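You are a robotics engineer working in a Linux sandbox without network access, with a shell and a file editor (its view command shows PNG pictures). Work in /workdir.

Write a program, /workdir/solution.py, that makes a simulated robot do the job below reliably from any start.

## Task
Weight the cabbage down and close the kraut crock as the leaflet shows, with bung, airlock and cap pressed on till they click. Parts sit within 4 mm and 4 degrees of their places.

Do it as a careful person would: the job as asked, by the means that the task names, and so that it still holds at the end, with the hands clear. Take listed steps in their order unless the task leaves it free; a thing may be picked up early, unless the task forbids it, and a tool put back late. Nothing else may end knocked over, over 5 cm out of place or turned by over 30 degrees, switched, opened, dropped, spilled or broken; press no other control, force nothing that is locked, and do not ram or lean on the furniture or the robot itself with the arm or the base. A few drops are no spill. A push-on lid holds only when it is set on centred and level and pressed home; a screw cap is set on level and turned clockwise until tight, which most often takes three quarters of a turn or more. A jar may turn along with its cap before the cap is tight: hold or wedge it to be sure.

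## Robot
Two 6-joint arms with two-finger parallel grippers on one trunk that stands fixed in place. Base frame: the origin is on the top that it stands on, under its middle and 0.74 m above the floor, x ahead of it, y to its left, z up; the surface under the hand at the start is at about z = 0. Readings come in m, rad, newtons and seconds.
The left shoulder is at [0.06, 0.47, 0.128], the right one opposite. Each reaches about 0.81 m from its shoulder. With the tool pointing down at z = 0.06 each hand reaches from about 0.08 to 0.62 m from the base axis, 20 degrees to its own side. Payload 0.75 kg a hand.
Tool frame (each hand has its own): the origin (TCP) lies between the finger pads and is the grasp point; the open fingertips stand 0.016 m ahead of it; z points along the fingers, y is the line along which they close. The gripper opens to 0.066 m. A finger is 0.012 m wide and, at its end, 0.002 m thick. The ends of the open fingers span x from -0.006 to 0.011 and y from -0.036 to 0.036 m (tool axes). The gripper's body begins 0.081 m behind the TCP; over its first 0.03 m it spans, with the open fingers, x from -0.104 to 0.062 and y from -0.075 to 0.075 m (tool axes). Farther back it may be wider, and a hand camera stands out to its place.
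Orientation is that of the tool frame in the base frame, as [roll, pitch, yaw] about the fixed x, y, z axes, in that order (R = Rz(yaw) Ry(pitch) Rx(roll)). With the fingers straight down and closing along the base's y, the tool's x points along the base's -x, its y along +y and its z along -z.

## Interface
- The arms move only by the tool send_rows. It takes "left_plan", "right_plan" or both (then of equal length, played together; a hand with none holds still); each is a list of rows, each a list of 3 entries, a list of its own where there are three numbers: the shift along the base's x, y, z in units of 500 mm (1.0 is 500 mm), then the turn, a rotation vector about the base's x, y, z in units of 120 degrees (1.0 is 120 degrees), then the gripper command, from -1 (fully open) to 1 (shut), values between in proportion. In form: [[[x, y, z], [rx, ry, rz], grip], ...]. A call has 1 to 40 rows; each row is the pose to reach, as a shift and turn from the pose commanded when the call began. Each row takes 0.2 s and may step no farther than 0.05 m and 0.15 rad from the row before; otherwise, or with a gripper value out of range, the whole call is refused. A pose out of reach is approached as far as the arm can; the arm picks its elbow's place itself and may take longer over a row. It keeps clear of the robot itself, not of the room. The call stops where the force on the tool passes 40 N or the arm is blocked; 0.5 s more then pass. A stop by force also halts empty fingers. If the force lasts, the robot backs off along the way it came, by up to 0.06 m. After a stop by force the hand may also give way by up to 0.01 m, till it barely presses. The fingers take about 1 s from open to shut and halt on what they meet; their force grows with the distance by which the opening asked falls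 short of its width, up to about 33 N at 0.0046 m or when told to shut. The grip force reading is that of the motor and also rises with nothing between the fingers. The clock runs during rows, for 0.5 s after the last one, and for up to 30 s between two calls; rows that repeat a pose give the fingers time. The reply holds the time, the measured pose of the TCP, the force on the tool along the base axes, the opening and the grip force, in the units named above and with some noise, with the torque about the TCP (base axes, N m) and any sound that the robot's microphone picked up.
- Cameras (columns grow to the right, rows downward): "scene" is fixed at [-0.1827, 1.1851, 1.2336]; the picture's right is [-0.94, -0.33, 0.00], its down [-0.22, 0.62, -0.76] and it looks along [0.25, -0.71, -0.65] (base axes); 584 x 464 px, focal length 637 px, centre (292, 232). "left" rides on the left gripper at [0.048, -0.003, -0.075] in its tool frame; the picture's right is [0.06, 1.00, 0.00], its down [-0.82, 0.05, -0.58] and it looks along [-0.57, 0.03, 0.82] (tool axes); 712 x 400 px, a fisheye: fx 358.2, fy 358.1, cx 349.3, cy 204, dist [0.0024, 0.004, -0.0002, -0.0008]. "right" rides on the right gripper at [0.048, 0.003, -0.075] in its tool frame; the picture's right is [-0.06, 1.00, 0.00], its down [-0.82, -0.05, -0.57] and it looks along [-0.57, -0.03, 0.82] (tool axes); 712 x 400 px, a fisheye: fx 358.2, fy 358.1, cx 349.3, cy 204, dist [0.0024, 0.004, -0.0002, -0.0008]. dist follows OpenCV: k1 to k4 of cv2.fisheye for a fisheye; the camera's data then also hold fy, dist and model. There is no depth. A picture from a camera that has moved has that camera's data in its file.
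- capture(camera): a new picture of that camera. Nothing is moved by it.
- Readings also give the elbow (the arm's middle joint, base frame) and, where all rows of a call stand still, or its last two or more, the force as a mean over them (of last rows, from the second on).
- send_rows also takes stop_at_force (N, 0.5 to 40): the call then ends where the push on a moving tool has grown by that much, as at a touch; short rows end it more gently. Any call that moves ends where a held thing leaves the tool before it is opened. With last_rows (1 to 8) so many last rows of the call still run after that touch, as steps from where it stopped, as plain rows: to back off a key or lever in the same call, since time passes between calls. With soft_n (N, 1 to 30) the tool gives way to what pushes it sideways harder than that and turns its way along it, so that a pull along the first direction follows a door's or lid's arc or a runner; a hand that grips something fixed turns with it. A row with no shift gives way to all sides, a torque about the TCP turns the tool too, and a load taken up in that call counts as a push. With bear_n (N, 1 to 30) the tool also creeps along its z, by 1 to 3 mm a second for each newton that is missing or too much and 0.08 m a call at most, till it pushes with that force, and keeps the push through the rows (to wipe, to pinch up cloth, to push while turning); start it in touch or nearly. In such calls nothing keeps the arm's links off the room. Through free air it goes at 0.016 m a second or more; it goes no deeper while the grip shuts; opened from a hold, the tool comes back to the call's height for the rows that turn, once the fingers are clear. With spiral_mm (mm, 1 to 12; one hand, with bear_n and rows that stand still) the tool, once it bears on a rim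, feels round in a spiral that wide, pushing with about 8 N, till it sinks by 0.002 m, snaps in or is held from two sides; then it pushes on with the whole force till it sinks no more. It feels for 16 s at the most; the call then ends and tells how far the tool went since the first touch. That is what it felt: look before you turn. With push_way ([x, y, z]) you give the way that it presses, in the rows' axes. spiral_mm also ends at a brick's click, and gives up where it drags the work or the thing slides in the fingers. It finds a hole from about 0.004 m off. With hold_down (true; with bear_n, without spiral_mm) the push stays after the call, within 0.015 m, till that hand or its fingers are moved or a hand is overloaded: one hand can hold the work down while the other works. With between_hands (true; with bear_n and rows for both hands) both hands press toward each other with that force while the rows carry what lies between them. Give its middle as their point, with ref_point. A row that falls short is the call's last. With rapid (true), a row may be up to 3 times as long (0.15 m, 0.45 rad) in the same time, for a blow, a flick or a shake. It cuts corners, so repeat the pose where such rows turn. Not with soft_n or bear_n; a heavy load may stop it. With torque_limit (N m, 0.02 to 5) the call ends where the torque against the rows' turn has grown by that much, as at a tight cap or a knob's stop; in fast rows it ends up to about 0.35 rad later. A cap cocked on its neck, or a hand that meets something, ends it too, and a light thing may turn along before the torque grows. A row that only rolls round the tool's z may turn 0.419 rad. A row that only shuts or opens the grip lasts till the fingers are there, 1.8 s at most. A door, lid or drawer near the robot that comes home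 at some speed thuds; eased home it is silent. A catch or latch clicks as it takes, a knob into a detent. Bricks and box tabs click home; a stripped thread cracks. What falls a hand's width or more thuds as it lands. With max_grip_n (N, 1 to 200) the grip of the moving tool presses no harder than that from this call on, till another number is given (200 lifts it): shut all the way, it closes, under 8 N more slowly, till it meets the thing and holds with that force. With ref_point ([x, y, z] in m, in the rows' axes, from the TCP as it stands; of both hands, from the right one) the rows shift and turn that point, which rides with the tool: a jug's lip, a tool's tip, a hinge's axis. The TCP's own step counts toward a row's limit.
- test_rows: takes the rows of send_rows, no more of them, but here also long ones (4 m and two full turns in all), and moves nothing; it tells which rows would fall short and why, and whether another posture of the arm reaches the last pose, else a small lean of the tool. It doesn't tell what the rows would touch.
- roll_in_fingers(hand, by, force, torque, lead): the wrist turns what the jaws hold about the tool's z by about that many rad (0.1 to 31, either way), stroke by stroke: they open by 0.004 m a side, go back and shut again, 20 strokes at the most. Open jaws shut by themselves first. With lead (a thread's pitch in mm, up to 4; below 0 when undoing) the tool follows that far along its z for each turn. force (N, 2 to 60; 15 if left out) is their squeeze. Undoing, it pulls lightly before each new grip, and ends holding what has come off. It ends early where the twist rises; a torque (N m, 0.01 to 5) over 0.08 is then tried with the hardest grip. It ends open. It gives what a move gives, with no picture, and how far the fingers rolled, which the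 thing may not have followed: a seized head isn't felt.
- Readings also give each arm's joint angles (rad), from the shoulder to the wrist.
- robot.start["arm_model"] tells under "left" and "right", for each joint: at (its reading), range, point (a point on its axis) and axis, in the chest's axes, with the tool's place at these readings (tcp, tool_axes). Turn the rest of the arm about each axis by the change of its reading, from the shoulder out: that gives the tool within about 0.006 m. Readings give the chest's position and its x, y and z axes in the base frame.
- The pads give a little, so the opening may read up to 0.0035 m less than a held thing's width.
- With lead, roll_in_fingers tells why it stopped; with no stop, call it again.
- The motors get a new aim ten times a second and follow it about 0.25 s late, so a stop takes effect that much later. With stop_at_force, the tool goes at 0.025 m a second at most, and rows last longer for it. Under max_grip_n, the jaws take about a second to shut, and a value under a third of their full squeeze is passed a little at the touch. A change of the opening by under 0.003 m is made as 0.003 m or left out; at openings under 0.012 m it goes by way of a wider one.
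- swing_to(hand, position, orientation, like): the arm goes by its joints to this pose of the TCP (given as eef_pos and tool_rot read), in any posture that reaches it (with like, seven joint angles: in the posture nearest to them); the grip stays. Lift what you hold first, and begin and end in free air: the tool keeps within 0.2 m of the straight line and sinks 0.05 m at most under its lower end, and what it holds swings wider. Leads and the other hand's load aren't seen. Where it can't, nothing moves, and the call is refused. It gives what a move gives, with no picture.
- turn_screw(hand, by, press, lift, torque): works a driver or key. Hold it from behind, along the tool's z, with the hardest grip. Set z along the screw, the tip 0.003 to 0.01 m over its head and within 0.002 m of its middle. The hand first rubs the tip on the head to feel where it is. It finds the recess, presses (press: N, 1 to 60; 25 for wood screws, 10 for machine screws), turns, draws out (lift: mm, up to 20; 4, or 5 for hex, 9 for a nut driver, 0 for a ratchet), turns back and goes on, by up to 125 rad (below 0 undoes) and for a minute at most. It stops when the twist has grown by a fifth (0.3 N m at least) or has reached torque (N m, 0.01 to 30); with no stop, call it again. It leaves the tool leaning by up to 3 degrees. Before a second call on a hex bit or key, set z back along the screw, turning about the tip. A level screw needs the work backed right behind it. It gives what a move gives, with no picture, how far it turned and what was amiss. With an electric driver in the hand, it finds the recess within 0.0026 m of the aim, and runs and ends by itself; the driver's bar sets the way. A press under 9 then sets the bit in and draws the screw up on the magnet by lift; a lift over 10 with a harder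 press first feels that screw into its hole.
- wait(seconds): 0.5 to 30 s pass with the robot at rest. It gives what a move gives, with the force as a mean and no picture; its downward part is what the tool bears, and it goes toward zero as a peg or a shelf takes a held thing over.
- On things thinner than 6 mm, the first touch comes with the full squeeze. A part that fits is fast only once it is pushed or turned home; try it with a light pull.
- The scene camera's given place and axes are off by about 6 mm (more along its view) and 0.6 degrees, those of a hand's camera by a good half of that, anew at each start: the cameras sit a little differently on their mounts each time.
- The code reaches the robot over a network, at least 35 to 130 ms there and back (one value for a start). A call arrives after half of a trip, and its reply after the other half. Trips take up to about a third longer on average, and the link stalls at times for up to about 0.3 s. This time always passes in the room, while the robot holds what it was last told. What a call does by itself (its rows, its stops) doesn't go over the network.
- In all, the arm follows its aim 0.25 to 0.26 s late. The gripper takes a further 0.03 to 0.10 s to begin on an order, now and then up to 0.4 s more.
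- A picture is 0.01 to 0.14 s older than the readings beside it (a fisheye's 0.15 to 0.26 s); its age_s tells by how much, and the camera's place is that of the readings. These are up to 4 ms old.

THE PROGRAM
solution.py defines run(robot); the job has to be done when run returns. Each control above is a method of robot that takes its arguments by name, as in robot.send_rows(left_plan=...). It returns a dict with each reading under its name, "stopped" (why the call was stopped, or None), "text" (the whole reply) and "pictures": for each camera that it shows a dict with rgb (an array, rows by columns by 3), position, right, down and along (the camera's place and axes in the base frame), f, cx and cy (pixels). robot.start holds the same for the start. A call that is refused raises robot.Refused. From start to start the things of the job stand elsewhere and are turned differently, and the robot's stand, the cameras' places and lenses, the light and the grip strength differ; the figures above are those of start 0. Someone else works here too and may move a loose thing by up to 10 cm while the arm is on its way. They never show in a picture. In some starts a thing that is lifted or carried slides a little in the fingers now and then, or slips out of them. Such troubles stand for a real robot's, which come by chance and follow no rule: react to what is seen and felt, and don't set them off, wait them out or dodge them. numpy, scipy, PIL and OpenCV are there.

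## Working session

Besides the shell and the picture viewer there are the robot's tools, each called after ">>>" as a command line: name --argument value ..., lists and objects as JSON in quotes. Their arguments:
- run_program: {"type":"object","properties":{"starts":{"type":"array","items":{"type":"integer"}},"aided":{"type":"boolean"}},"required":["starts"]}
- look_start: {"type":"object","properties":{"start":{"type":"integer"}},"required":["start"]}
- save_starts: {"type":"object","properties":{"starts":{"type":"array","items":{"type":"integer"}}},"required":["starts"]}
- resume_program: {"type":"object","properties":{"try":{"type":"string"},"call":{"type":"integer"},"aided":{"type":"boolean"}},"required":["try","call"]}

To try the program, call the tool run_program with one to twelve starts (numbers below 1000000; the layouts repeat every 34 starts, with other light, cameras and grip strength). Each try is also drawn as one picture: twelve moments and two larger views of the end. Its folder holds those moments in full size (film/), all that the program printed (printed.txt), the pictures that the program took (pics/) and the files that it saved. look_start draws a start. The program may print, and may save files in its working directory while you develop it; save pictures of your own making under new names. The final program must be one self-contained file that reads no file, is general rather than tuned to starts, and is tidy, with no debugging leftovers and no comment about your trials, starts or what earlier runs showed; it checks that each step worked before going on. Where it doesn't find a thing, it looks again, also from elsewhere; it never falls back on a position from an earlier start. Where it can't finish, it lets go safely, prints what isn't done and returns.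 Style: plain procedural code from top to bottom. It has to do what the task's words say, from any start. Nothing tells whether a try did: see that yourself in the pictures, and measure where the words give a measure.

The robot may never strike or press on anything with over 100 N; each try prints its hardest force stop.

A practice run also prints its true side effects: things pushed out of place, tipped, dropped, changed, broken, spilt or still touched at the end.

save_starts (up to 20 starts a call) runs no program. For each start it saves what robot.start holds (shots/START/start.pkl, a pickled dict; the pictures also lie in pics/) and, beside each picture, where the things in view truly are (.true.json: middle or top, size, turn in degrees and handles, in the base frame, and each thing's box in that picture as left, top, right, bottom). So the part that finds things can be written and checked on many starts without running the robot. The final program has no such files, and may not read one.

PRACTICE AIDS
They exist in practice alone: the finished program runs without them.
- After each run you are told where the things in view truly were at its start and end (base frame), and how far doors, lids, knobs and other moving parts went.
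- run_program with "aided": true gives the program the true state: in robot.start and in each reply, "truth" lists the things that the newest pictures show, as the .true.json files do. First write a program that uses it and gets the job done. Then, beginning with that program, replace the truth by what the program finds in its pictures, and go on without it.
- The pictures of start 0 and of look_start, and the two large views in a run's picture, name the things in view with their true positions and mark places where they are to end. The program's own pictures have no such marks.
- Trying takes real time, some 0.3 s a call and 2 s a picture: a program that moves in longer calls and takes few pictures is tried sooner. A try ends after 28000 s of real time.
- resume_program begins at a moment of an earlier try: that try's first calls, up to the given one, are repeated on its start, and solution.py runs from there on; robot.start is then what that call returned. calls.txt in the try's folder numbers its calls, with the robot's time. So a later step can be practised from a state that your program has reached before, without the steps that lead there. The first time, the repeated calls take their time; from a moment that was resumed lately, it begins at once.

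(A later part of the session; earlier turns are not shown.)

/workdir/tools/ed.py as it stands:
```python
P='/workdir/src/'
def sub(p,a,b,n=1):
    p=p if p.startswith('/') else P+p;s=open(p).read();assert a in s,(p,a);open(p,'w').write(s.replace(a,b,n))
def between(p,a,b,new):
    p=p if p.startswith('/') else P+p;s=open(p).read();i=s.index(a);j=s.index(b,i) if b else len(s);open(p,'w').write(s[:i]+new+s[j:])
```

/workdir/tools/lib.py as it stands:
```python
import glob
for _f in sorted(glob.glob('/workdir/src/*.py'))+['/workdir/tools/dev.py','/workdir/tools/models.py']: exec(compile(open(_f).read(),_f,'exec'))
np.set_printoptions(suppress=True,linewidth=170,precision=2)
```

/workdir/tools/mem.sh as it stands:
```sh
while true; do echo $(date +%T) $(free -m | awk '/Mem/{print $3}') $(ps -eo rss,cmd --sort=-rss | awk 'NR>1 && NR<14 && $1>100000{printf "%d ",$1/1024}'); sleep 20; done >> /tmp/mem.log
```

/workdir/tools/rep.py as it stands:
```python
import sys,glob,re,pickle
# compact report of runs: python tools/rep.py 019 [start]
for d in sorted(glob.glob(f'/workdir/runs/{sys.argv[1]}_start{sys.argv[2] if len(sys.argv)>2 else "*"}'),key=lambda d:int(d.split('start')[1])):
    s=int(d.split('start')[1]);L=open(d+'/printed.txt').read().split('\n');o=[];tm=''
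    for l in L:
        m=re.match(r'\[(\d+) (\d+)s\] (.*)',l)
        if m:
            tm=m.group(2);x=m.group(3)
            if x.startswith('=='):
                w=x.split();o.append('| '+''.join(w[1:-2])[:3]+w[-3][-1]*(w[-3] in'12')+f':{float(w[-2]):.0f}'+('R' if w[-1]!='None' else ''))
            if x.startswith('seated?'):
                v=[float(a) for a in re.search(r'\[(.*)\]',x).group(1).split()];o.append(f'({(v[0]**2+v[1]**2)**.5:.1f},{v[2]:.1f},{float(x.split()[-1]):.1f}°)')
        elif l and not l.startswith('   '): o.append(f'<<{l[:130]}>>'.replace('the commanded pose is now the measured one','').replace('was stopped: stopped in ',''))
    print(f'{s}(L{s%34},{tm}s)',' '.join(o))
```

>>> run_program --starts '[138,142,145,165,166,155]' --aided true

```text
start 138: the program ran to its end; ended at 892 s after 410 calls; force stops 0; side effects: none; picture: runs/020_start138/film.png
truly, at the start (base frame, m): kraut crock middle [0.28, 0.0, 0.066], turned -90.0 degrees; wooden follower middle [0.231, 0.171, 0.022], turned 5.0 degrees; half weight middle [0.237, 0.324, 0.017], turned -122.0 degrees; half weight middle [0.534, 0.372, 0.017], turned -165.0 degrees; rubber gasket middle [0.444, 0.183, 0.018], turned -120.0 degrees; crock lid middle [0.21, -0.2, 0.019], turned 168.0 degrees; red float middle [0.469, -0.295, 0.017], turned 133.0 degrees; rubber bung middle [0.477, 0.027, 0.014], turned -79.0 degrees; airlock middle [0.301, -0.369, 0.018], turned 159.0 degrees; airlock cap middle [0.395, -0.384, 0.007], turned 144.0 degrees; drying block middle [0.405, -0.165, 0.015], turned -90.0 degrees; leaflet middle [0.629, -0.152, 0.133], turned -86.0 degrees; ring rest middle [0.444, 0.183, 0.008], turned -120.0 degrees; kraut tamper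 middle [0.48, -0.52, 0.127], turned -90.0 degrees; pickling salt box middle [0.3, -0.55, 0.055], turned -98.0 degrees
truly, at the end (base frame, m): kraut crock middle [0.28, 0.0, 0.066], turned -90.0 degrees; rubber gasket middle [0.28, 0.0, 0.124], turned -150.0 degrees; crock lid middle [0.28, 0.001, 0.138], turned 64.0 degrees; red float middle [0.28, -0.001, 0.207], turned -107.0 degrees; rubber bung middle [0.28, 0.001, 0.156], turned -108.0 degrees; airlock middle [0.28, 0.001, 0.189], turned -60.0 degrees; airlock cap middle [0.28, 0.001, 0.227], turned -51.0 degrees; cabbage middle [0.3, 0.565, 0.068], turned -70.0 degrees; pickling salt box middle [0.3, -0.55, 0.055], turned -98.0 degrees; kraut tamper middle [0.48, -0.52, 0.127], turned -90.0 degrees; cabbage middle [0.5, 0.545, 0.068], turned 50.0 degrees
1.7  2.8 -1.8] [ 8.3 16.   5.8] 0.0209 None
[359 756s]       lower 0 [ 0.9  0.3  9.8 -0.   1.7 -0.5] [ 8.3 15.6  6.4] 0.0209 None
[360 757s]       lower 0 [ 0.5 -0.1  5.  -0.1  1.5  0.6] [ 7.6 15.   5.4] 0.0209 None
[361 758s]       lower 0 [ 0.  -0.3  0.2 -2.3  1.6  1.1] [ 8.1 14.7  6.7] 0.0209 None
[367 766s] seated? float 2 [ 0.4 -1.1  0.3] 0.1719
   TRUTH float [0.28, -0.001, 0.207] [0.19, 0.223] tilt 0 yaw -107.0 | est [280.7  -0.1 190.5] tilt 0.2
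[367 767s] == cap 4.1502 None
[369 773s]    right lean 14.8271 15.0 [ 0.3  0.3  1.8 -0.1  1.2 -0.4] [ 1.2  0.4  1.  -0.2  1.6 -2.5]
[376 784s] gripped cap 0.0414 32.2 [ 0.3 -0.8  0.8  1.3  0.6  2.6]
[378 786s]     gauge ['right'] [np.float64(0.74), np.float64(0.69)] [-0.3  0.1 -0.3 -8.3  3.  -1.1] ['cap']
   TRUTH cap [0.394, -0.386, 0.033] [0.026, 0.04] tilt 1 yaw 144.0 | est [ 397.5 -385.1   26.3] tilt 0.9
[383 799s]     gauge ['left', 'right'] [np.float64(0.67), np.float64(0.63)] [ 0.1  0.1 -0.5 -2.9 -3.2  0.2] ['airlock', 'crock', 'cap']
   TRUTH cap [0.28, 0.001, 0.249] [0.242, 0.256] tilt 1 yaw -51.0 | est [280.2   0.9 243.1] tilt 0.2
[387 803s] aligned [ 0.6  0.5 14.1  3.8 -0.9 -5.4]
[388 804s]       lower 0 [ 0.2 -0.1 10.5  0.7 -0.4  1.9] [ 8.7 18.2  8.4] 0.0414 None
[389 805s]       lower 0 [ 0.3 -0.1  7.3  1.5 -2.3  4.8] [ 7.4 18.7  7.4] 0.0414 None
[390 807s]       lower 0 [ 0.9 -0.2  5.5  1.5 -5.  -5.1] [ 6.1 15.4  6.9] 0.0414 None
[391 809s]       lower 0 [-0.3  0.1  5.1  4.   1.4  1.2] [ 3.7 10.   2.9] 0.041 None
[392 812s]       lower 3 [-0.3 -0.8  2.7 -3.9  1.2  0.8] [-1.5 -4.6 -3.9] 0.041 None
[393 814s]       lower 1 [ 0.3 -0.6  1.3 -1.2 -3.1  0.4] [ 7.  17.1  8.9] 0.041 None
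[394 817s]       lower 0 [ 0.  -0.6  1.4  0.7 -0.7  0.1] [ 5.  12.7  5.6] 0.041 None
[395 819s]       lower 3 [-0.1 -0.4  1.4  2.4  0.3  0.6] [2.9 6.7 6.1] 0.041 None
[396 822s]       lower 6 [ 0.1  0.   1.1  4.7 -1.8  1.1] [ 4.1  9.6 12.2] 0.041 None
[397 825s]       lower 9 [ 0.4 -0.1  1.1  3.1 -2.8  0.6] [ 2.4  4.4 11. ] 0.041 None
[398 827s]       lower 12 [ 0.4 -0.2  1.   3.1 -2.8  0.6] [ 0.6  1.2 10.3] 0.041 None
[399 830s]       lower 15 [ 0.4 -0.2  1.   3.1 -2.8  0.6] [-1.7 -4.2  8.8] 0.041 None
[400 833s]       lower 18 [ 0.4 -0.2  0.9  3.1 -2.8  0.7] [ 0.3  2.1 14.3] 0.041 None
[401 835s]       lower 21 [ 0.5 -0.3 -0.1  3.  -2.9  0.9] [ 3.1  7.7 20. ] 0.041 snap
[407 843s] seated? cap 2 [ 0.2 -0.2  0.4] 0.2637
   TRUTH cap [0.28, 0.001, 0.227] [0.22, 0.233] tilt 0 yaw -51.0 | est [280.4   0.9 220.6] tilt 0.3

start 142: the program ran to its end; ended at 912 s after 400 calls; force stops 0; side effects: none; picture: runs/020_start142/film.png
truly, at the start (base frame, m): kraut crock middle [0.277, 0.041, 0.066], turned -87.0 degrees; wooden follower middle [0.229, 0.218, 0.022], turned -87.0 degrees; half weight middle [0.325, 0.37, 0.017], turned -47.0 degrees; half weight middle [0.543, 0.406, 0.017], turned 101.0 degrees; rubber gasket middle [0.42, 0.205, 0.018], turned -90.0 degrees; crock lid middle [0.2, -0.165, 0.019], turned 155.0 degrees; red float middle [0.161, -0.363, 0.017], turned -1.0 degrees; rubber bung middle [0.242, -0.299, 0.014], turned 163.0 degrees; airlock middle [0.4, -0.014, 0.018], turned -135.0 degrees; airlock cap middle [0.461, -0.305, 0.007], turned 53.0 degrees; drying block middle [0.411, -0.117, 0.015], turned -87.0 degrees; ring rest middle [0.42, 0.205, 0.008], turned -90.0 degrees; leaflet middle [0.638, 0.076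, 0.133], turned -91.0 degrees; kraut tamper middle [0.48, -0.47, 0.127], turned -90.0 degrees; pickling salt box middle [0.3, -0.5, 0.055], turned -98.0 degrees
truly, at the end (base frame, m): kraut crock middle [0.277, 0.041, 0.066], turned -87.0 degrees; crock lid middle [0.277, 0.042, 0.138], turned 97.0 degrees; red float middle [0.277, 0.042, 0.207], turned -133.0 degrees; rubber bung middle [0.277, 0.042, 0.156], turned 31.0 degrees; airlock middle [0.277, 0.042, 0.189], turned 61.0 degrees; airlock cap middle [0.277, 0.042, 0.227], turned 158.0 degrees; pickling salt box middle [0.3, -0.5, 0.055], turned -98.0 degrees; cabbage middle [0.3, 0.615, 0.068], turned -70.0 degrees; kraut tamper middle [0.48, -0.47, 0.127], turned -90.0 degrees; cabbage middle [0.5, 0.595, 0.068], turned 50.0 degrees
6] [12.5 17.4  6.7] 0.0211 None
[346 756s]       lower 0 [-0.1 -0.1  5.   2.7  1.9 -1.7] [11.9 17.6  6.4] 0.0211 None
[347 757s]       lower 0 [-0.1  0.1 -0.   1.   0.7 -1.7] [10.5 18.1  5.7] 0.0211 None
[360 783s] seated? float 3 [0.3 0.3 0.9] 0.4269
   TRUTH float [0.277, 0.042, 0.207] [0.19, 0.223] tilt 0 yaw -133.0 | est [276.7  39.7 191. ] tilt 0.4
[360 783s] == cap 4.6383 None
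[360 783s]    right lean 23.0391 22.5 [ 0.5  0.3  1.9 -0.5  0.8  1.4] [ 1.1  0.4  1.   0.1  1.4 -0.2]
[368 800s] gripped cap 0.0416 29.9 [ 0.9 -0.8  1.1  2.1 -4.  -3.7]
[370 802s]     gauge ['right'] [np.float64(0.77), np.float64(0.72)] [ 0.   0.1 -0.4  2.7  5.9 -1.5] ['cap']
   TRUTH cap [0.461, -0.306, 0.033] [0.026, 0.039] tilt 0 yaw 53.0 | est [ 455.8 -311.    26.3] tilt 0.4
[374 814s]     gauge ['left', 'right'] [np.float64(0.73), np.float64(0.69)] [-0.1  0.1  0.  -0.4  1.3  0.9] ['airlock', 'crock', 'cap']
   TRUTH cap [0.277, 0.042, 0.248] [0.242, 0.255] tilt 0 yaw 158.0 | est [276.8  39.8 242.3] tilt 0.0
[377 818s] aligned [-0.6  0.7 13.8  0.3  7.4 -1.6]
[378 819s]       lower 0 [-0.2 -0.4 11.   0.8  2.5 -1.1] [ 9.3 18.9  8. ] 0.0416 None
[379 820s]       lower 0 [ 0.4  0.1  8.9  1.8  2.1 -2.9] [ 8.5 18.   7.5] 0.0416 None
[380 821s]       lower 0 [ 0.7  0.4  6.2  0.4 -2.   2.4] [ 9.3 18.9  6.8] 0.0416 None
[381 823s]       lower 0 [-0.4  0.1  2.9  0.4 -2.2  2.9] [ 9.6 19.1  6.6] 0.0416 None
[382 826s]       lower 0 [-0.4  0.   2.6  1.9 -0.8  1.8] [ 7.6 16.3  6. ] 0.0416 None
[383 828s]       lower 3 [-0.4  0.   1.5  1.9 -0.8  1.9] [ 6.1 13.6  6.5] 0.0416 None
[384 831s]       lower 1 [-0.4 -0.1  1.5  1.9 -0.8  1.9] [ 5.4 12.9  6.4] 0.0416 None
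[385 834s]       lower 4 [-0.4 -0.1  1.4  4.7 -1.6  3.1] [ 5.7 11.7  8.8] 0.0416 None
[386 837s]       lower 7 [-0.4  0.   1.2  6.6 -2.3  1.3] [0.2 2.  7.8] 0.0416 None
[387 839s]       lower 10 [-0.3 -0.5  1.1  2.3 -2.8  2.2] [-1.1 -3.6  4.2] 0.0416 None
[388 842s]       lower 13 [-0.1 -0.1  1.   6.1 -4.   2.5] [ 4.6 10.4 15.1] 0.0416 None
[389 844s]       lower 16 [-0.1 -0.2  1.   4.2 -3.4  2.4] [ 1.8  4.3 13.1] 0.0416 None
[390 847s]       lower 19 [-0.2 -0.6  0.9  2.8 -1.   2.1] [-3.2 -7.4  8.4] 0.0416 None
[391 849s]       lower 22 [-0.2 -0.5  0.8  2.8 -1.   2.1] [-4.7 -8.5  9.7] 0.0416 None
[392 852s]       lower 25 [-0.   0.  -0.2  6.1 -4.1 -0.4] [ 4.5  9.2 21.8] 0.0416 snap
[398 860s] seated? cap 2 [ 0.1 -0.2  0.5] 0.2828
   TRUTH cap [0.277, 0.042, 0.227] [0.22, 0.233] tilt 0 yaw 158.0 | est [276.4  39.3 220.5] tilt 0.3

start 145: the program ran to its end; ended at 946 s after 407 calls; force stops 0; side effects: none; picture: runs/020_start145/film.png
truly, at the start (base frame, m): kraut crock middle [0.233, -0.007, 0.066], turned -112.0 degrees; wooden follower middle [0.188, 0.22, 0.022], turned -88.0 degrees; half weight middle [0.222, 0.371, 0.017], turned -156.0 degrees; half weight middle [0.438, 0.381, 0.017], turned 172.0 degrees; rubber gasket middle [0.423, 0.146, 0.018], turned -90.0 degrees; crock lid middle [0.171, -0.253, 0.019], turned -146.0 degrees; red float middle [0.378, -0.294, 0.017], turned -164.0 degrees; rubber bung middle [0.457, -0.109, 0.014], turned 162.0 degrees; airlock middle [0.446, -0.002, 0.018], turned -111.0 degrees; airlock cap middle [0.516, -0.279, 0.007], turned -135.0 degrees; ring rest middle [0.423, 0.146, 0.008], turned -90.0 degrees; pickling salt box middle [0.3, -0.55, 0.055], turned -98.0 degrees; kraut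 tamper middle [0.48, -0.52, 0.127], turned -90.0 degrees; leaflet middle [0.638, 0.041, 0.133], turned -84.0 degrees; cabbage middle [0.3, 0.565, 0.068], turned -70.0 degrees; drying block middle [0.413, -0.177, 0.015], turned -90.0 degrees
truly, at the end (base frame, m): kraut crock middle [0.233, -0.007, 0.066], turned -112.0 degrees; rubber gasket middle [0.234, -0.006, 0.124], turned -151.0 degrees; crock lid middle [0.233, -0.007, 0.138], turned 135.0 degrees; red float middle [0.231, -0.007, 0.207], turned 150.0 degrees; rubber bung middle [0.233, -0.007, 0.156], turned -174.0 degrees; airlock middle [0.233, -0.007, 0.189], turned 60.0 degrees; airlock cap middle [0.233, -0.007, 0.227], turned -15.0 degrees; cabbage middle [0.3, 0.565, 0.068], turned -70.0 degrees; pickling salt box middle [0.3, -0.55, 0.055], turned -98.0 degrees; kraut tamper middle [0.48, -0.52, 0.127], turned -90.0 degrees; cabbage middle [0.5, 0.545, 0.068], turned 50.0 degrees
0.9] [ 6.9 18.   7.5] 0.0206 None
[358 784s]       lower 0 [ 0.6  0.2  8.   0.2 -2.5 -1.4] [ 6.2 17.3  7.5] 0.0206 None
[359 786s]       lower 0 [ 0.3  0.1  3.7 -1.7 -1.9 -1.8] [ 6.2 17.2  7.4] 0.0206 None
[360 787s]       lower 0 [-1.6  0.5  0.3  4.3  5.7 -0.9] [ 4.6 11.7  3.6] 0.0206 None
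[366 795s] seated? float 2 [-1.6 -0.2  0.3] 0.3972
   TRUTH float [0.231, -0.007, 0.207] [0.19, 0.223] tilt 0 yaw 150.0 | est [231.8  -3.7 190. ] tilt 0.4
[366 796s] == cap 3.9664 None
[367 800s]    right lean 7.9946 7.5 [ 0.4  0.5  1.5 -0.1  1.  -2.4] [1.2 0.4 0.9 0.1 1.7 2.5]
[374 814s] gripped cap 0.0418 32.8 [ 0.4 -0.4  0.6  3.5 -3.6 -1.7]
[376 816s]     gauge ['right'] [np.float64(0.69), np.float64(0.64)] [-0.1 -0.1 -0.6  5.6 -4.8  0.6] ['cap']
   TRUTH cap [0.514, -0.28, 0.03] [0.023, 0.037] tilt 1 yaw -134.0 | est [ 515.8 -275.9   23.7] tilt 0.3
[381 832s]     gauge ['left', 'right'] [np.float64(0.67), np.float64(0.63)] [ -0.1  -0.1   0.1  -1.  -13.6  -0.2] ['airlock', 'crock', 'cap']
   TRUTH cap [0.232, -0.006, 0.25] [0.243, 0.256] tilt 0 yaw -14.0 | est [232.6  -3.  243. ] tilt 0.6
[385 836s] aligned [ 0.2 -0.8 13.5 -6.8 -0.8 -0.2]
[386 837s]       lower 0 [ 0.8 -0.  11.3 -3.6 -0.8 -1.6] [ 7.8 19.8  8.3] 0.0418 None
[387 838s]       lower 0 [ 0.4 -0.2  8.8 -3.6 -0.7 -3. ] [ 7.5 18.9  7.5] 0.0418 None
[388 839s]       lower 0 [-0.4 -0.4  6.3  7.5  5.4  5.7] [ 7.7 19.4  8.2] 0.0418 None
[389 840s]       lower 0 [-0.1 -0.3  5.9  7.6  1.3  5.1] [2.2 4.  4.7] 0.0418 None
[390 841s]       lower 3 [-0.  -0.3  5.3  4.9  2.8 -3.6] [ 0.2 -4.5 -1.2] 0.0418 None
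[391 844s]       lower 6 [-0.4 -0.2  2.1 -0.5 -3.8  0.5] [0.4 1.7 3.8] 0.0418 None
[392 846s]       lower 4 [-0.3  0.2  1.4  1.3  0.8 -1. ] [ 4.1  8.8 11.6] 0.0418 None
[393 849s]       lower 7 [-0.2  0.4  1.4  4.3  1.6 -0.1] [ 4.9 12.  13.7] 0.0418 None
[394 851s]       lower 10 [-0.2  0.4  1.3  9.2 -1.  -2. ] [ 3.6 10.8 15.7] 0.0418 None
[395 854s]       lower 13 [-0.1 -0.4  1.3  6.2 -1.8 -2.9] [-1.3 -3.5  8.4] 0.0418 None
[396 857s]       lower 16 [-0.2 -0.6  1.2  4.3 -2.4 -2.8] [ 0.1 -0.2 11.1] 0.0418 None
[397 859s]       lower 19 [-0.1 -0.4  1.2  6.5 -2.8 -4.1] [ 4.2  9.8 18.8] 0.0418 None
[398 862s]       lower 22 [-0.1 -0.4  1.1  6.5 -2.8 -4.1] [-2.9 -6.6  9.3] 0.0418 None
[399 865s]       lower 25 [ 0.1 -0.4  0.2  0.9 -1.3 -3.5] [-3.2 -7.8 10.5] 0.0418 snap
[405 874s] seated? cap 2 [ 0.  -0.5  0.2] 0.445
   TRUTH cap [0.233, -0.007, 0.227] [0.22, 0.233] tilt 0 yaw -15.0 | est [233.4  -3.8 219.9] tilt 0.4

start 165: the program ran to its end; ended at 944 s after 401 calls; force stops 0; side effects: none; picture: runs/020_start165/film.png
truly, at the start (base frame, m): kraut crock middle [0.27, -0.051, 0.066], turned 180.0 degrees; wooden follower middle [0.224, 0.224, 0.022], turned -108.0 degrees; half weight middle [0.379, 0.356, 0.017], turned 31.0 degrees; half weight middle [0.202, 0.39, 0.017], turned 41.0 degrees; rubber gasket middle [0.41, 0.142, 0.018], turned -78.0 degrees; crock lid middle [0.166, -0.256, 0.019], turned -105.0 degrees; red float middle [0.38, -0.419, 0.017], turned -177.0 degrees; rubber bung middle [0.371, -0.324, 0.014], turned -114.0 degrees; airlock middle [0.298, -0.411, 0.018], turned 47.0 degrees; airlock cap middle [0.447, -0.033, 0.007], turned -157.0 degrees; ring rest middle [0.41, 0.142, 0.008], turned -78.0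 degrees; drying block middle [0.357, -0.238, 0.015], turned -73.0 degrees; leaflet middle [0.629, -0.072, 0.133], turned -92.0 degrees; kraut tamper middle [0.48, -0.52, 0.127], turned -90.0 degrees; pickling salt box middle [0.3, -0.55, 0.055], turned -98.0 degrees
truly, at the end (base frame, m): kraut crock middle [0.27, -0.051, 0.066], turned 180.0 degrees; rubber gasket middle [0.271, -0.05, 0.124], turned -139.0 degrees; crock lid middle [0.271, -0.05, 0.138], turned 23.0 degrees; red float middle [0.38, -0.419, 0.017], turned -177.0 degrees; rubber bung middle [0.271, -0.05, 0.156], turned 99.0 degrees; airlock middle [0.271, -0.05, 0.189], turned -72.0 degrees; airlock cap middle [0.447, -0.033, 0.007], turned -157.0 degrees; drying block middle [0.357, -0.238, 0.015], turned -73.0 degrees; ring rest middle [0.409, 0.142, 0.008], turned -78.0 degrees; cabbage middle [0.3, 0.565, 0.068], turned -70.0 degrees; leaflet middle [0.629, -0.072, 0.133], turned -92.0 degrees; cabbage middle [0.5, 0.545, 0.068], turned 50.0 degrees
2.6 -49.2 180.5] tilt 1.8
[374 840s] aligned [ 0.2  0.5 27.4 -7.  -5.3 -0.1]
[375 841s]       lower 0 [-0.6 -0.2 25.2 -0.3  3.9 -0.5] [1.6 1.7 2.1] 0.033 None
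[376 842s]       lower 0 [-0.4  0.  23.1 -1.   4.7 -1.5] [-2.1 -0.4  2.2] 0.033 None
[377 843s]       lower 0 [-0.3  0.3 22.4  0.5  2.  -2.5] [-0.6  0.5  3.7] 0.033 None
[378 844s]       lower 3 [ 0.   0.2 18.   1.  -0.3  0.5] [-0.5  1.9  3.3] 0.033 None
[379 845s]       lower 1 [-0.3 -0.1 14.3 -0.6  1.  -0.5] [0.5 2.3 3.8] 0.033 None
[380 847s]       lower 0 [-0.3  0.1 12.1 -0.8  0.8  0.5] [0.7 1.7 2.8] 0.033 None
[381 848s]       lower 0 [-0.2 -0.1  9.5 -1.4  1.7  0.5] [-0.3 -0.6  3.7] 0.033 None
[382 849s]       lower 0 [-0.2 -0.3  6.1 -1.8  1.3  0.5] [-2.1  0.4  3.5] 0.033 None
[383 851s]       lower 0 [-0.2 -0.1  3.6 -1.5  0.3  0.5] [0.1 0.6 3.9] 0.033 None
[384 853s]       lower 0 [ 0.  -0.2  1.5 -0.3  0.   0.5] [0.1 0.  4. ] 0.033 None
[385 856s]       lower 0 [-0.  -0.1  1.4  5.3  1.2 -1.2] [-0.2  1.2  6.7] 0.033 None
[386 858s]       lower 3 [ 0.1  0.   1.4 10.9 -0.2 -2.1] [1.9 0.8 7.6] 0.033 None
[387 862s]       lower 6 [ 0.1  0.   1.4 11.7  0.6 -3. ] [-1.8 -0.8 10.1] 0.033 None
[388 864s]       lower 9 [ 0.1  0.   1.3 11.9  0.8 -2. ] [-4.3 -2.  12.4] 0.033 None
[389 867s]       lower 12 [ 0.2  0.1  1.3 12.3  1.3 -1. ] [-5.8 -5.9 14.2] 0.033 None
[390 870s]       lower 15 [ 0.2  0.   1.2 11.5  1.8 -1. ] [-2.2 -4.1 16.3] 0.033 None
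[391 872s]       lower 18 [ 0.3 -0.   1.2 10.5  2.3 -1. ] [-1.5 -3.8 18.9] 0.033 None
[392 875s]       lower 21 [ 0.2 -0.   1.1 10.7  2.4 -1. ] [-1.3 -3.3 20.5] 0.033 None
[393 877s]       lower 24 [ 0.2  0.   1.   8.4 -1.4  3.8] [-6.  -5.7 21.4] 0.033 None
[394 880s]       lower 27 [-0.1 -0.1  0.1  6.3  2.2  1.8] [ 5.3  0.6 24.6] 0.033 snap
[400 888s] seated? airlock 2 [-0.1 -0.2  0.1] 0.0502
   TRUTH airlock [0.271, -0.05, 0.189] [0.148, 0.23] tilt 0 yaw -72.0 | est [273.4 -48.4 147.8] tilt 0.1
[400 889s] == float 2.9426 None
[400 889s]    right lean 15.0164 15.0 [ 0.3  0.1  2.1 -0.3  1.   2.1] [ 1.1  0.2  1.2 -0.   1.4  0.1]
float: the right arm finds no free way
float: the right arm finds no free way
float: the right arm finds no free way
float: the right arm finds no free way
float: the right arm finds no free way
float: the right arm finds no free way
float: the right arm finds no free way
float: the right arm finds no free way
Stopped: the float could not be put in its place. Not done: float, cap.
The arms are not at rest: the right arm finds no free way.

start 166: the program ran to its end; ended at 931 s after 430 calls; force stops 0; side effects: none; picture: runs/020_start166/film.png
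truly, at the start (base frame, m): kraut crock middle [0.272, -0.01, 0.066], turned -89.0 degrees; wooden follower middle [0.26, 0.172, 0.022], turned -81.0 degrees; half weight middle [0.301, 0.292, 0.017], turned 171.0 degrees; half weight middle [0.456, 0.338, 0.017], turned 159.0 degrees; rubber gasket middle [0.42, 0.155, 0.018], turned -90.0 degrees; crock lid middle [0.133, -0.184, 0.019], turned 5.0 degrees; red float middle [0.417, -0.073, 0.017], turned 11.0 degrees; rubber bung middle [0.483, -0.152, 0.014], turned -82.0 degrees; airlock middle [0.379, -0.39, 0.018], turned 10.0 degrees; airlock cap middle [0.132, -0.316, 0.007], turned 45.0 degrees; drying block middle [0.396, -0.192, 0.015], turned -75.0 degrees; ring rest middle [0.42, 0.155, 0.008], turned -90.0 degrees; kraut tamper middle [0.48, -0.52, 0.127], turned -90.0 degrees; leaflet middle [0.644, 0.002, 0.133], turned -96.0 degrees; pickling salt box middle [0.3, -0.55, 0.055], turned -98.0 degrees
truly, at the end (base frame, m): kraut crock middle [0.272, -0.01, 0.066], turned -89.0 degrees; rubber gasket middle [0.272, -0.01, 0.124], turned -136.0 degrees; crock lid middle [0.273, -0.01, 0.138], turned -120.0 degrees; red float middle [0.273, -0.01, 0.207], turned -30.0 degrees; rubber bung middle [0.273, -0.01, 0.156], turned -93.0 degrees; airlock middle [0.273, -0.01, 0.189], turned -69.0 degrees; airlock cap middle [0.273, -0.01, 0.227], turned -122.0 degrees; cabbage middle [0.3, 0.565, 0.068], turned -70.0 degrees; pickling salt box middle [0.3, -0.55, 0.055], turned -98.0 degrees; kraut tamper middle [0.48, -0.52, 0.127], turned -90.0 degrees; cabbage middle [0.5, 0.545, 0.068], turned 50.0 degrees
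 812s] aligned [ 0.4  0.3 21.9  0.2  1.5 -2.2]
[384 813s]       lower 0 [ 1.1  1.  18.   0.7  3.3 -3.5] [ 6.9 14.1  6.2] 0.0205 None
[385 814s]       lower 0 [ 1.8  0.5 10.6 -6.9  1.8 -0.4] [ 8.  15.7  7. ] 0.0205 None
[386 815s]       lower 0 [ 0.4  0.3  3.7 -5.9  1.6 -0.8] [ 7.7 16.2  6.1] 0.0205 None
[387 816s]       lower 0 [ 0.4  1.  -0.4 -2.3 -0.3 -1.6] [ 6.6 14.9  6.4] 0.0205 None
[393 824s] seated? float 2 [ 0.1 -0.1  0.4] 0.3282
   TRUTH float [0.273, -0.01, 0.207] [0.19, 0.223] tilt 0 yaw -30.0 | est [272.5  -9.  190.3] tilt 0.3
[393 824s] == cap 4.147 None
[393 824s]    right lean 14.6848 15.0 [ 1.3 -0.1  2.6 -0.2  1.  -0.4] [1.1 0.4 1.  0.2 1.5 2.4]
[399 833s] gripped cap 0.0419 29.2 [ 0.1 -0.2 -0.  -4.7 -2.2 -5.3]
[401 835s]     gauge ['right'] [np.float64(0.79), np.float64(0.72)] [-0.2 -0.1 -0.8 -2.3  9.3 -3.5] ['cap']
   TRUTH cap [0.132, -0.317, 0.035] [0.029, 0.042] tilt 0 yaw 45.0 | est [ 128.9 -315.2   28.9] tilt 0.6
[406 848s]     gauge ['left', 'right'] [np.float64(0.84), np.float64(0.8)] [-0.   0.1 -0.2 -0.8 -4.1  1.6] ['airlock', 'crock', 'cap']
   TRUTH cap [0.275, -0.007, 0.245] [0.238, 0.252] tilt 0 yaw -135.0 | est [274.6  -5.9 238.6] tilt 0.5
[409 851s] aligned [-0.1 -0.3 14.4  0.7 -0.1  0.7]
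[410 852s]       lower 0 [ 0.1  0.2 11.2  5.1 -0.9 -2.1] [ 8.5 17.7  7.1] 0.0419 None
[411 853s]       lower 0 [-0.2 -0.3  8.3  1.2 -0.7  3.1] [ 6.5 11.2  4.8] 0.0419 None
[412 855s]       lower 0 [ 0.1 -0.7  6.9 -0.6 -2.1  0.8] [-1.2 -3.6 -3.9] 0.0419 None
[413 857s]       lower 0 [-0.1 -0.   4.7 -0.6 -2.1  0.7] [6.  8.7 6.7] 0.041 None
[414 859s]       lower 0 [-0.1 -0.   4.5 -0.6 -2.1  0.7] [4.1 8.3 4.5] 0.0409 None
[415 862s]       lower 3 [-0.3 -0.1  1.8 -2.9 -0.7  1.1] [ 8.4 15.8  9. ] 0.0409 None
[416 865s]       lower 1 [-0.3 -0.1  1.9  4.2  0.3  0.7] [4.7 9.7 4. ] 0.0409 None
[417 868s]       lower 4 [-0.3 -0.3  1.7 10.5 -0.   0. ] [2.6 6.1 6. ] 0.0409 None
[418 871s]       lower 7 [-0.5 -0.5  1.7 10.1  1.9  0.6] [-1.7 -4.2  1.7] 0.0409 None
[419 874s]       lower 10 [-0.5 -0.5  1.7  6.6 -1.1  0.1] [-0.4  0.   6. ] 0.0409 None
[420 876s]       lower 13 [-0.5 -0.6  1.5  4.6 -1.6 -0.9] [-2.2 -5.2  3.8] 0.0409 None
[421 879s]       lower 16 [-0.6 -0.6  1.6  2.7  1.8  0.3] [-4.1 -6.4  3.1] 0.0409 None
[422 882s]       lower 19 [-0.   0.2  0.2  1.3 -0.5  0.7] [-2.5 -5.3  6.7] 0.0409 snap
[428 892s] seated? cap 2 [-0.2  0.1  0.2] 0.0605
   TRUTH cap [0.273, -0.01, 0.227] [0.22, 0.233] tilt 0 yaw -122.0 | est [272.2  -8.8 220.1] tilt 0.1

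start 155: the program ran to its end; ended at 872 s after 403 calls; force stops 0; side effects: none; picture: runs/020_start155/film.png
truly, at the start (base frame, m): kraut crock middle [0.28, 0.0, 0.066], turned -90.0 degrees; wooden follower middle [0.23, 0.215, 0.022], turned -101.0 degrees; half weight middle [0.221, 0.383, 0.017], turned 167.0 degrees; half weight middle [0.554, 0.313, 0.017], turned 57.0 degrees; rubber gasket middle [0.451, 0.11, 0.018], turned -92.0 degrees; crock lid middle [0.135, -0.264, 0.019], turned -175.0 degrees; red float middle [0.211, -0.111, 0.017], turned -8.0 degrees; rubber bung middle [0.403, -0.349, 0.014], turned -91.0 degrees; airlock middle [0.458, -0.111, 0.018], turned 94.0 degrees; airlock cap middle [0.58, -0.295, 0.007], turned -57.0 degrees; pickling salt box middle [0.3, -0.55, 0.055], turned -98.0 degrees; ring rest middle [0.451, 0.11, 0.008], turned -92.0 degrees; kraut tamper middle [0.48, -0.52, 0.127], turned -90.0 degrees; leaflet middle [0.654, -0.007, 0.133], turned -86.0 degrees; drying block middle [0.405, -0.165, 0.015], turned -90.0 degrees; cabbage middle [0.3, 0.565, 0.068], turned -70.0 degrees
truly, at the end (base frame, m): kraut crock middle [0.28, 0.0, 0.066], turned -90.0 degrees; rubber gasket middle [0.279, 0.0, 0.124], turned -122.0 degrees; crock lid middle [0.28, 0.001, 0.138], turned -10.0 degrees; red float middle [0.28, 0.001, 0.207], turned 86.0 degrees; rubber bung middle [0.28, 0.001, 0.156], turned 138.0 degrees; airlock middle [0.28, 0.001, 0.189], turned -44.0 degrees; airlock cap middle [0.28, 0.001, 0.227], turned -13.0 degrees; cabbage middle [0.3, 0.565, 0.068], turned -70.0 degrees; pickling salt box middle [0.3, -0.55, 0.055], turned -98.0 degrees; kraut tamper middle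 [0.48, -0.52, 0.127], turned -90.0 degrees; cabbage middle [0.5, 0.545, 0.068], turned 50.0 degrees
 -2.   1.2  1.8] [ 9.1 13.2  6.3] 0.021 None
[345 731s]       lower 0 [-0.3  0.1 -0.2 -1.9  0.2  3.7] [ 9.7 15.3  5.2] 0.021 None
[360 764s] seated? float 3 [-0.3  0.3  0.4] 0.1767
   TRUTH float [0.28, 0.001, 0.207] [0.19, 0.223] tilt 0 yaw 86.0 | est [281.8   1.4 190.8] tilt 0.2
[360 764s] == cap 4.5206 None
[360 764s]    right lean 15.2909 15.0 [0.2 0.7 1.3 0.2 1.  2.2] [1.  0.4 0.9 0.2 1.6 2.4]
[367 777s] gripped cap 0.0417 33.5 [-0.2  1.4  0.6  2.8 -2.2 -1.8]
[369 779s]     gauge ['right'] [np.float64(0.66), np.float64(0.65)] [ 0.4 -0.2 -0.8 15.8 28.8 -9.2] ['cap']
   TRUTH cap [0.577, -0.295, 0.029] [0.022, 0.036] tilt 1 yaw -57.0 | est [ 579.6 -294.5   22.7] tilt 1.6
[374 793s]     gauge ['left', 'right'] [np.float64(0.68), np.float64(0.66)] [ -0.4   0.1  -0.1  -2.9 -33.   -2.4] ['airlock', 'crock', 'cap']
   TRUTH cap [0.279, 0.002, 0.249] [0.241, 0.256] tilt 2 yaw -13.0 | est [281.4   1.3 242.2] tilt 2.0
[379 797s] aligned [ 0.4  0.1 14.6  2.2 -0.3 -0.7]
[380 799s]       lower 0 [ 0.3 -0.3 11.6  2.3 -0.4 -4.5] [10.9 17.3  7. ] 0.0417 None
[381 800s]       lower 0 [ 0.2 -0.2  9.5  3.5 -2.2  0.2] [ 8.4 14.2  6.9] 0.0417 None
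[382 801s]       lower 0 [ 0.4 -0.6  7.5  0.4 -2.9  4.3] [5.7 8.7 3.9] 0.0417 None
[383 802s]       lower 0 [-0.4  0.5  5.8  2.1 -0.6  2.9] [5.3 9.2 5.7] 0.0417 None
[384 804s]       lower 0 [-0.6 -0.   4.6 -0.5  1.8  3.7] [ 7.  12.4  5.9] 0.0417 None
[385 806s]       lower 0 [ 0.3 -0.2  1.3 -4.  -0.9 -1.6] [ 9.7 16.   5.9] 0.0417 None
[386 809s]       lower 0 [ 0.3 -0.1  1.   1.7  1.2 -3.2] [ 8.7 15.3  8. ] 0.0417 None
[387 812s]       lower 3 [-0.3 -0.6  1.   8.4 -1.4 -5. ] [ 6.1 11.1  6.9] 0.0417 None
[388 815s]       lower 6 [-0.2 -1.1  1.   3.4 -2.4 -0.1] [-6.  -9.8 -2.6] 0.0417 None
[389 817s]       lower 9 [-0.1 -1.   0.9  3.4 -2.4 -0.1] [1.4 2.6 9.8] 0.0417 None
[390 820s]       lower 12 [-0.3 -1.   0.9  3.  -0.5  0.4] [-5.  -9.4  2.7] 0.0417 None
[391 823s]       lower 15 [-0.3 -0.9  0.9  3.  -0.5  0.4] [-4.  -7.9  5.7] 0.0417 None
[392 825s]       lower 18 [-0.2 -0.7  0.8  3.  -0.5 -1.6] [-4.3 -9.   5.9] 0.0417 None
[393 828s]       lower 21 [ 0.3  0.2  0.8  8.7 -3.3 -2.5] [ 3.1  6.  19.8] 0.0417 None
[394 831s]       lower 24 [ 0.1 -0.2  0.8  7.7 -3.5 -2.5] [-1.4 -2.7 13. ] 0.0417 None
[395 833s]       lower 27 [-0.1 -0.4 -0.2  4.9 -4.1 -4.5] [ 0.2  1.1 18.3] 0.0417 snap
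[401 842s] seated? cap 2 [-0.  -0.5  0.2] 0.2215
   TRUTH cap [0.28, 0.001, 0.227] [0.22, 0.233] tilt 0 yaw -13.0 | est [282.1   0.8 220.5] tilt 0.2
```

```bash
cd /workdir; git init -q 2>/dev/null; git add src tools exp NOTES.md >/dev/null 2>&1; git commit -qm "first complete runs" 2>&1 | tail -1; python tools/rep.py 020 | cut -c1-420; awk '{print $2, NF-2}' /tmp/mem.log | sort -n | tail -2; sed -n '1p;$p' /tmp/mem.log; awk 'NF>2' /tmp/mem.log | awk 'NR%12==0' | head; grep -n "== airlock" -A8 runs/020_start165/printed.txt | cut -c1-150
```

```text
bash: line 112: git: command not found
138(L2,843s) | fol:2 (0.3,-0.6,0.0°) | wei1:3 (0.7,0.0,1.5°) | wei2:3 (0.9,-1.1,2.0°) | gas:3 (0.4,0.1,0.1°) | lid:2 (0.2,0.3,0.4°) | bun:4 (0.1,0.3,0.2°) | air:5 (0.0,0.3,0.2°) | flo:3 (1.2,0.3,0.2°) | cap:4 (0.3,0.4,0.3°)
142(L6,860s) | fol:2 (0.3,-0.3,0.2°) | wei1:2 (0.6,-0.7,0.4°) | wei2:3 (0.8,-0.3,1.5°) | gas:3 (0.6,0.1,0.2°) | lid:2 (0.9,0.5,0.6°) | bun:4 (0.3,-0.3,0.1°) | air:6 (0.2,0.2,0.3°) | flo:4 (0.4,0.9,0.4°) | cap:5 (0.2,0.5,0.3°)
145(L9,874s) | fol:2 (0.7,-0.6,0.1°) | wei1:3 <<weight 1: the weight 1 is not where it was>> | wei1:4 (0.8,-0.3,0.6°) | wei2:3 (0.7,-0.7,0.9°) | gas:3 (0.6,-0.0,0.1°) | lid:2 (0.3,0.2,0.7°) | bun:4 (0.4,-0.2,0.2°) | air:4 (0.5,0.0,0.1°) | flo:3 (1.6,0.3,0.4°) | cap:4 (0.5,0.2,0.4°)
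155(L19,842s) | fol:2 (0.4,-0.6,0.1°) | wei1:3 (1.8,0.7,1.7°) | wei2:3 (0.4,-0.8,0.5°) | gas:3 (1.0,-0.0,0.1°) | lid:2 (0.1,0.2,0.4°) | bun:3 (0.2,0.1,0.1°) | air:11 (0.4,0.2,0.3°) | flo:3 (0.4,0.4,0.2°) | cap:5 (0.5,0.2,0.2°)
165(L29,889s) | fol:2 (0.6,-0.3,0.1°) | wei1:3 <<weight 1: the left arm row 6 (left hand): the held thing left the tool; the commanded pose is now the meas>> | wei1:3 <<weight 1: the weight 1 is not where it was>> | wei1:3 (0.2,-0.8,0.3°) | wei2:5 <<weight 2: the left arm row 5 (left hand): the held thing left the tool; the commanded pose is now the meas>> | wei2:5 (0.9,-0.2,1.1°) | gas:3 (0.6,0.1,0.2°) | lid:2 (1.1,
166(L30,892s) | fol:2 (0.7,-0.6,0.1°) | wei1:3 (0.6,-0.2,1.3°) | wei2:3 (0.4,-0.8,0.4°) | gas:3 (0.4,0.0,0.1°) | lid:2 (0.4,0.3,0.6°) | bun:infR | bun:5 (0.1,-0.1,0.1°) | air:7 (0.2,-0.1,0.2°) | flo:3 (0.1,0.4,0.3°) | cap:4 (0.2,0.2,0.1°)
168:[360 813s] == airlock 8.486 None
169-[360 813s]    right lean 0.1867 90.0 [ 0.3 -0.1  2.4 -0.   0.8 -0.6] [0.6 0.4 1.9 1.7 1.5 0.8]
170-[366 823s] gripped airlock 0.0337 32.8 [-0.6  0.4 -0.9 -5.6 -2.   3.9]
171-[368 825s]     gauge ['right'] [np.float64(0.63), np.float64(0.58)] [-0.3 -0.  -0.6 -0.2  0.2 -2.5] ['airlock']
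172-   TRUTH airlock [0.296, -0.411, 0.046] [0.028, 0.065] tilt 91 yaw -145.0 | est [ 329.  -378.8   46.3] tilt 89.6
173-[372 838s]     gauge ['left', 'right'] [np.float64(0.42), np.float64(0.37)] [ -0.1   0.2  -0.7   0.2 -24.9  -2.2] ['bung', 'crock', 'airlock']
174-   TRUTH airlock [0.27, -0.05, 0.222] [0.18, 0.263] tilt 2 yaw -71.0 | est [272.6 -49.2 180.5] tilt 1.8
175-[374 840s] aligned [ 0.2  0.5 27.4 -7.  -5.3 -0.1]
176-[375 841s]       lower 0 [-0.6 -0.2 25.2 -0.3  3.9 -0.5] [1.6 1.7 2.1] 0.033 Noneawk: fatal: cannot open file `/tmp/mem.log' for reading: No such file or directory
sed: can't read /tmp/mem.log: No such file or directory
awk: fatal: cannot open file `/tmp/mem.log' for reading: No such file or directory
```

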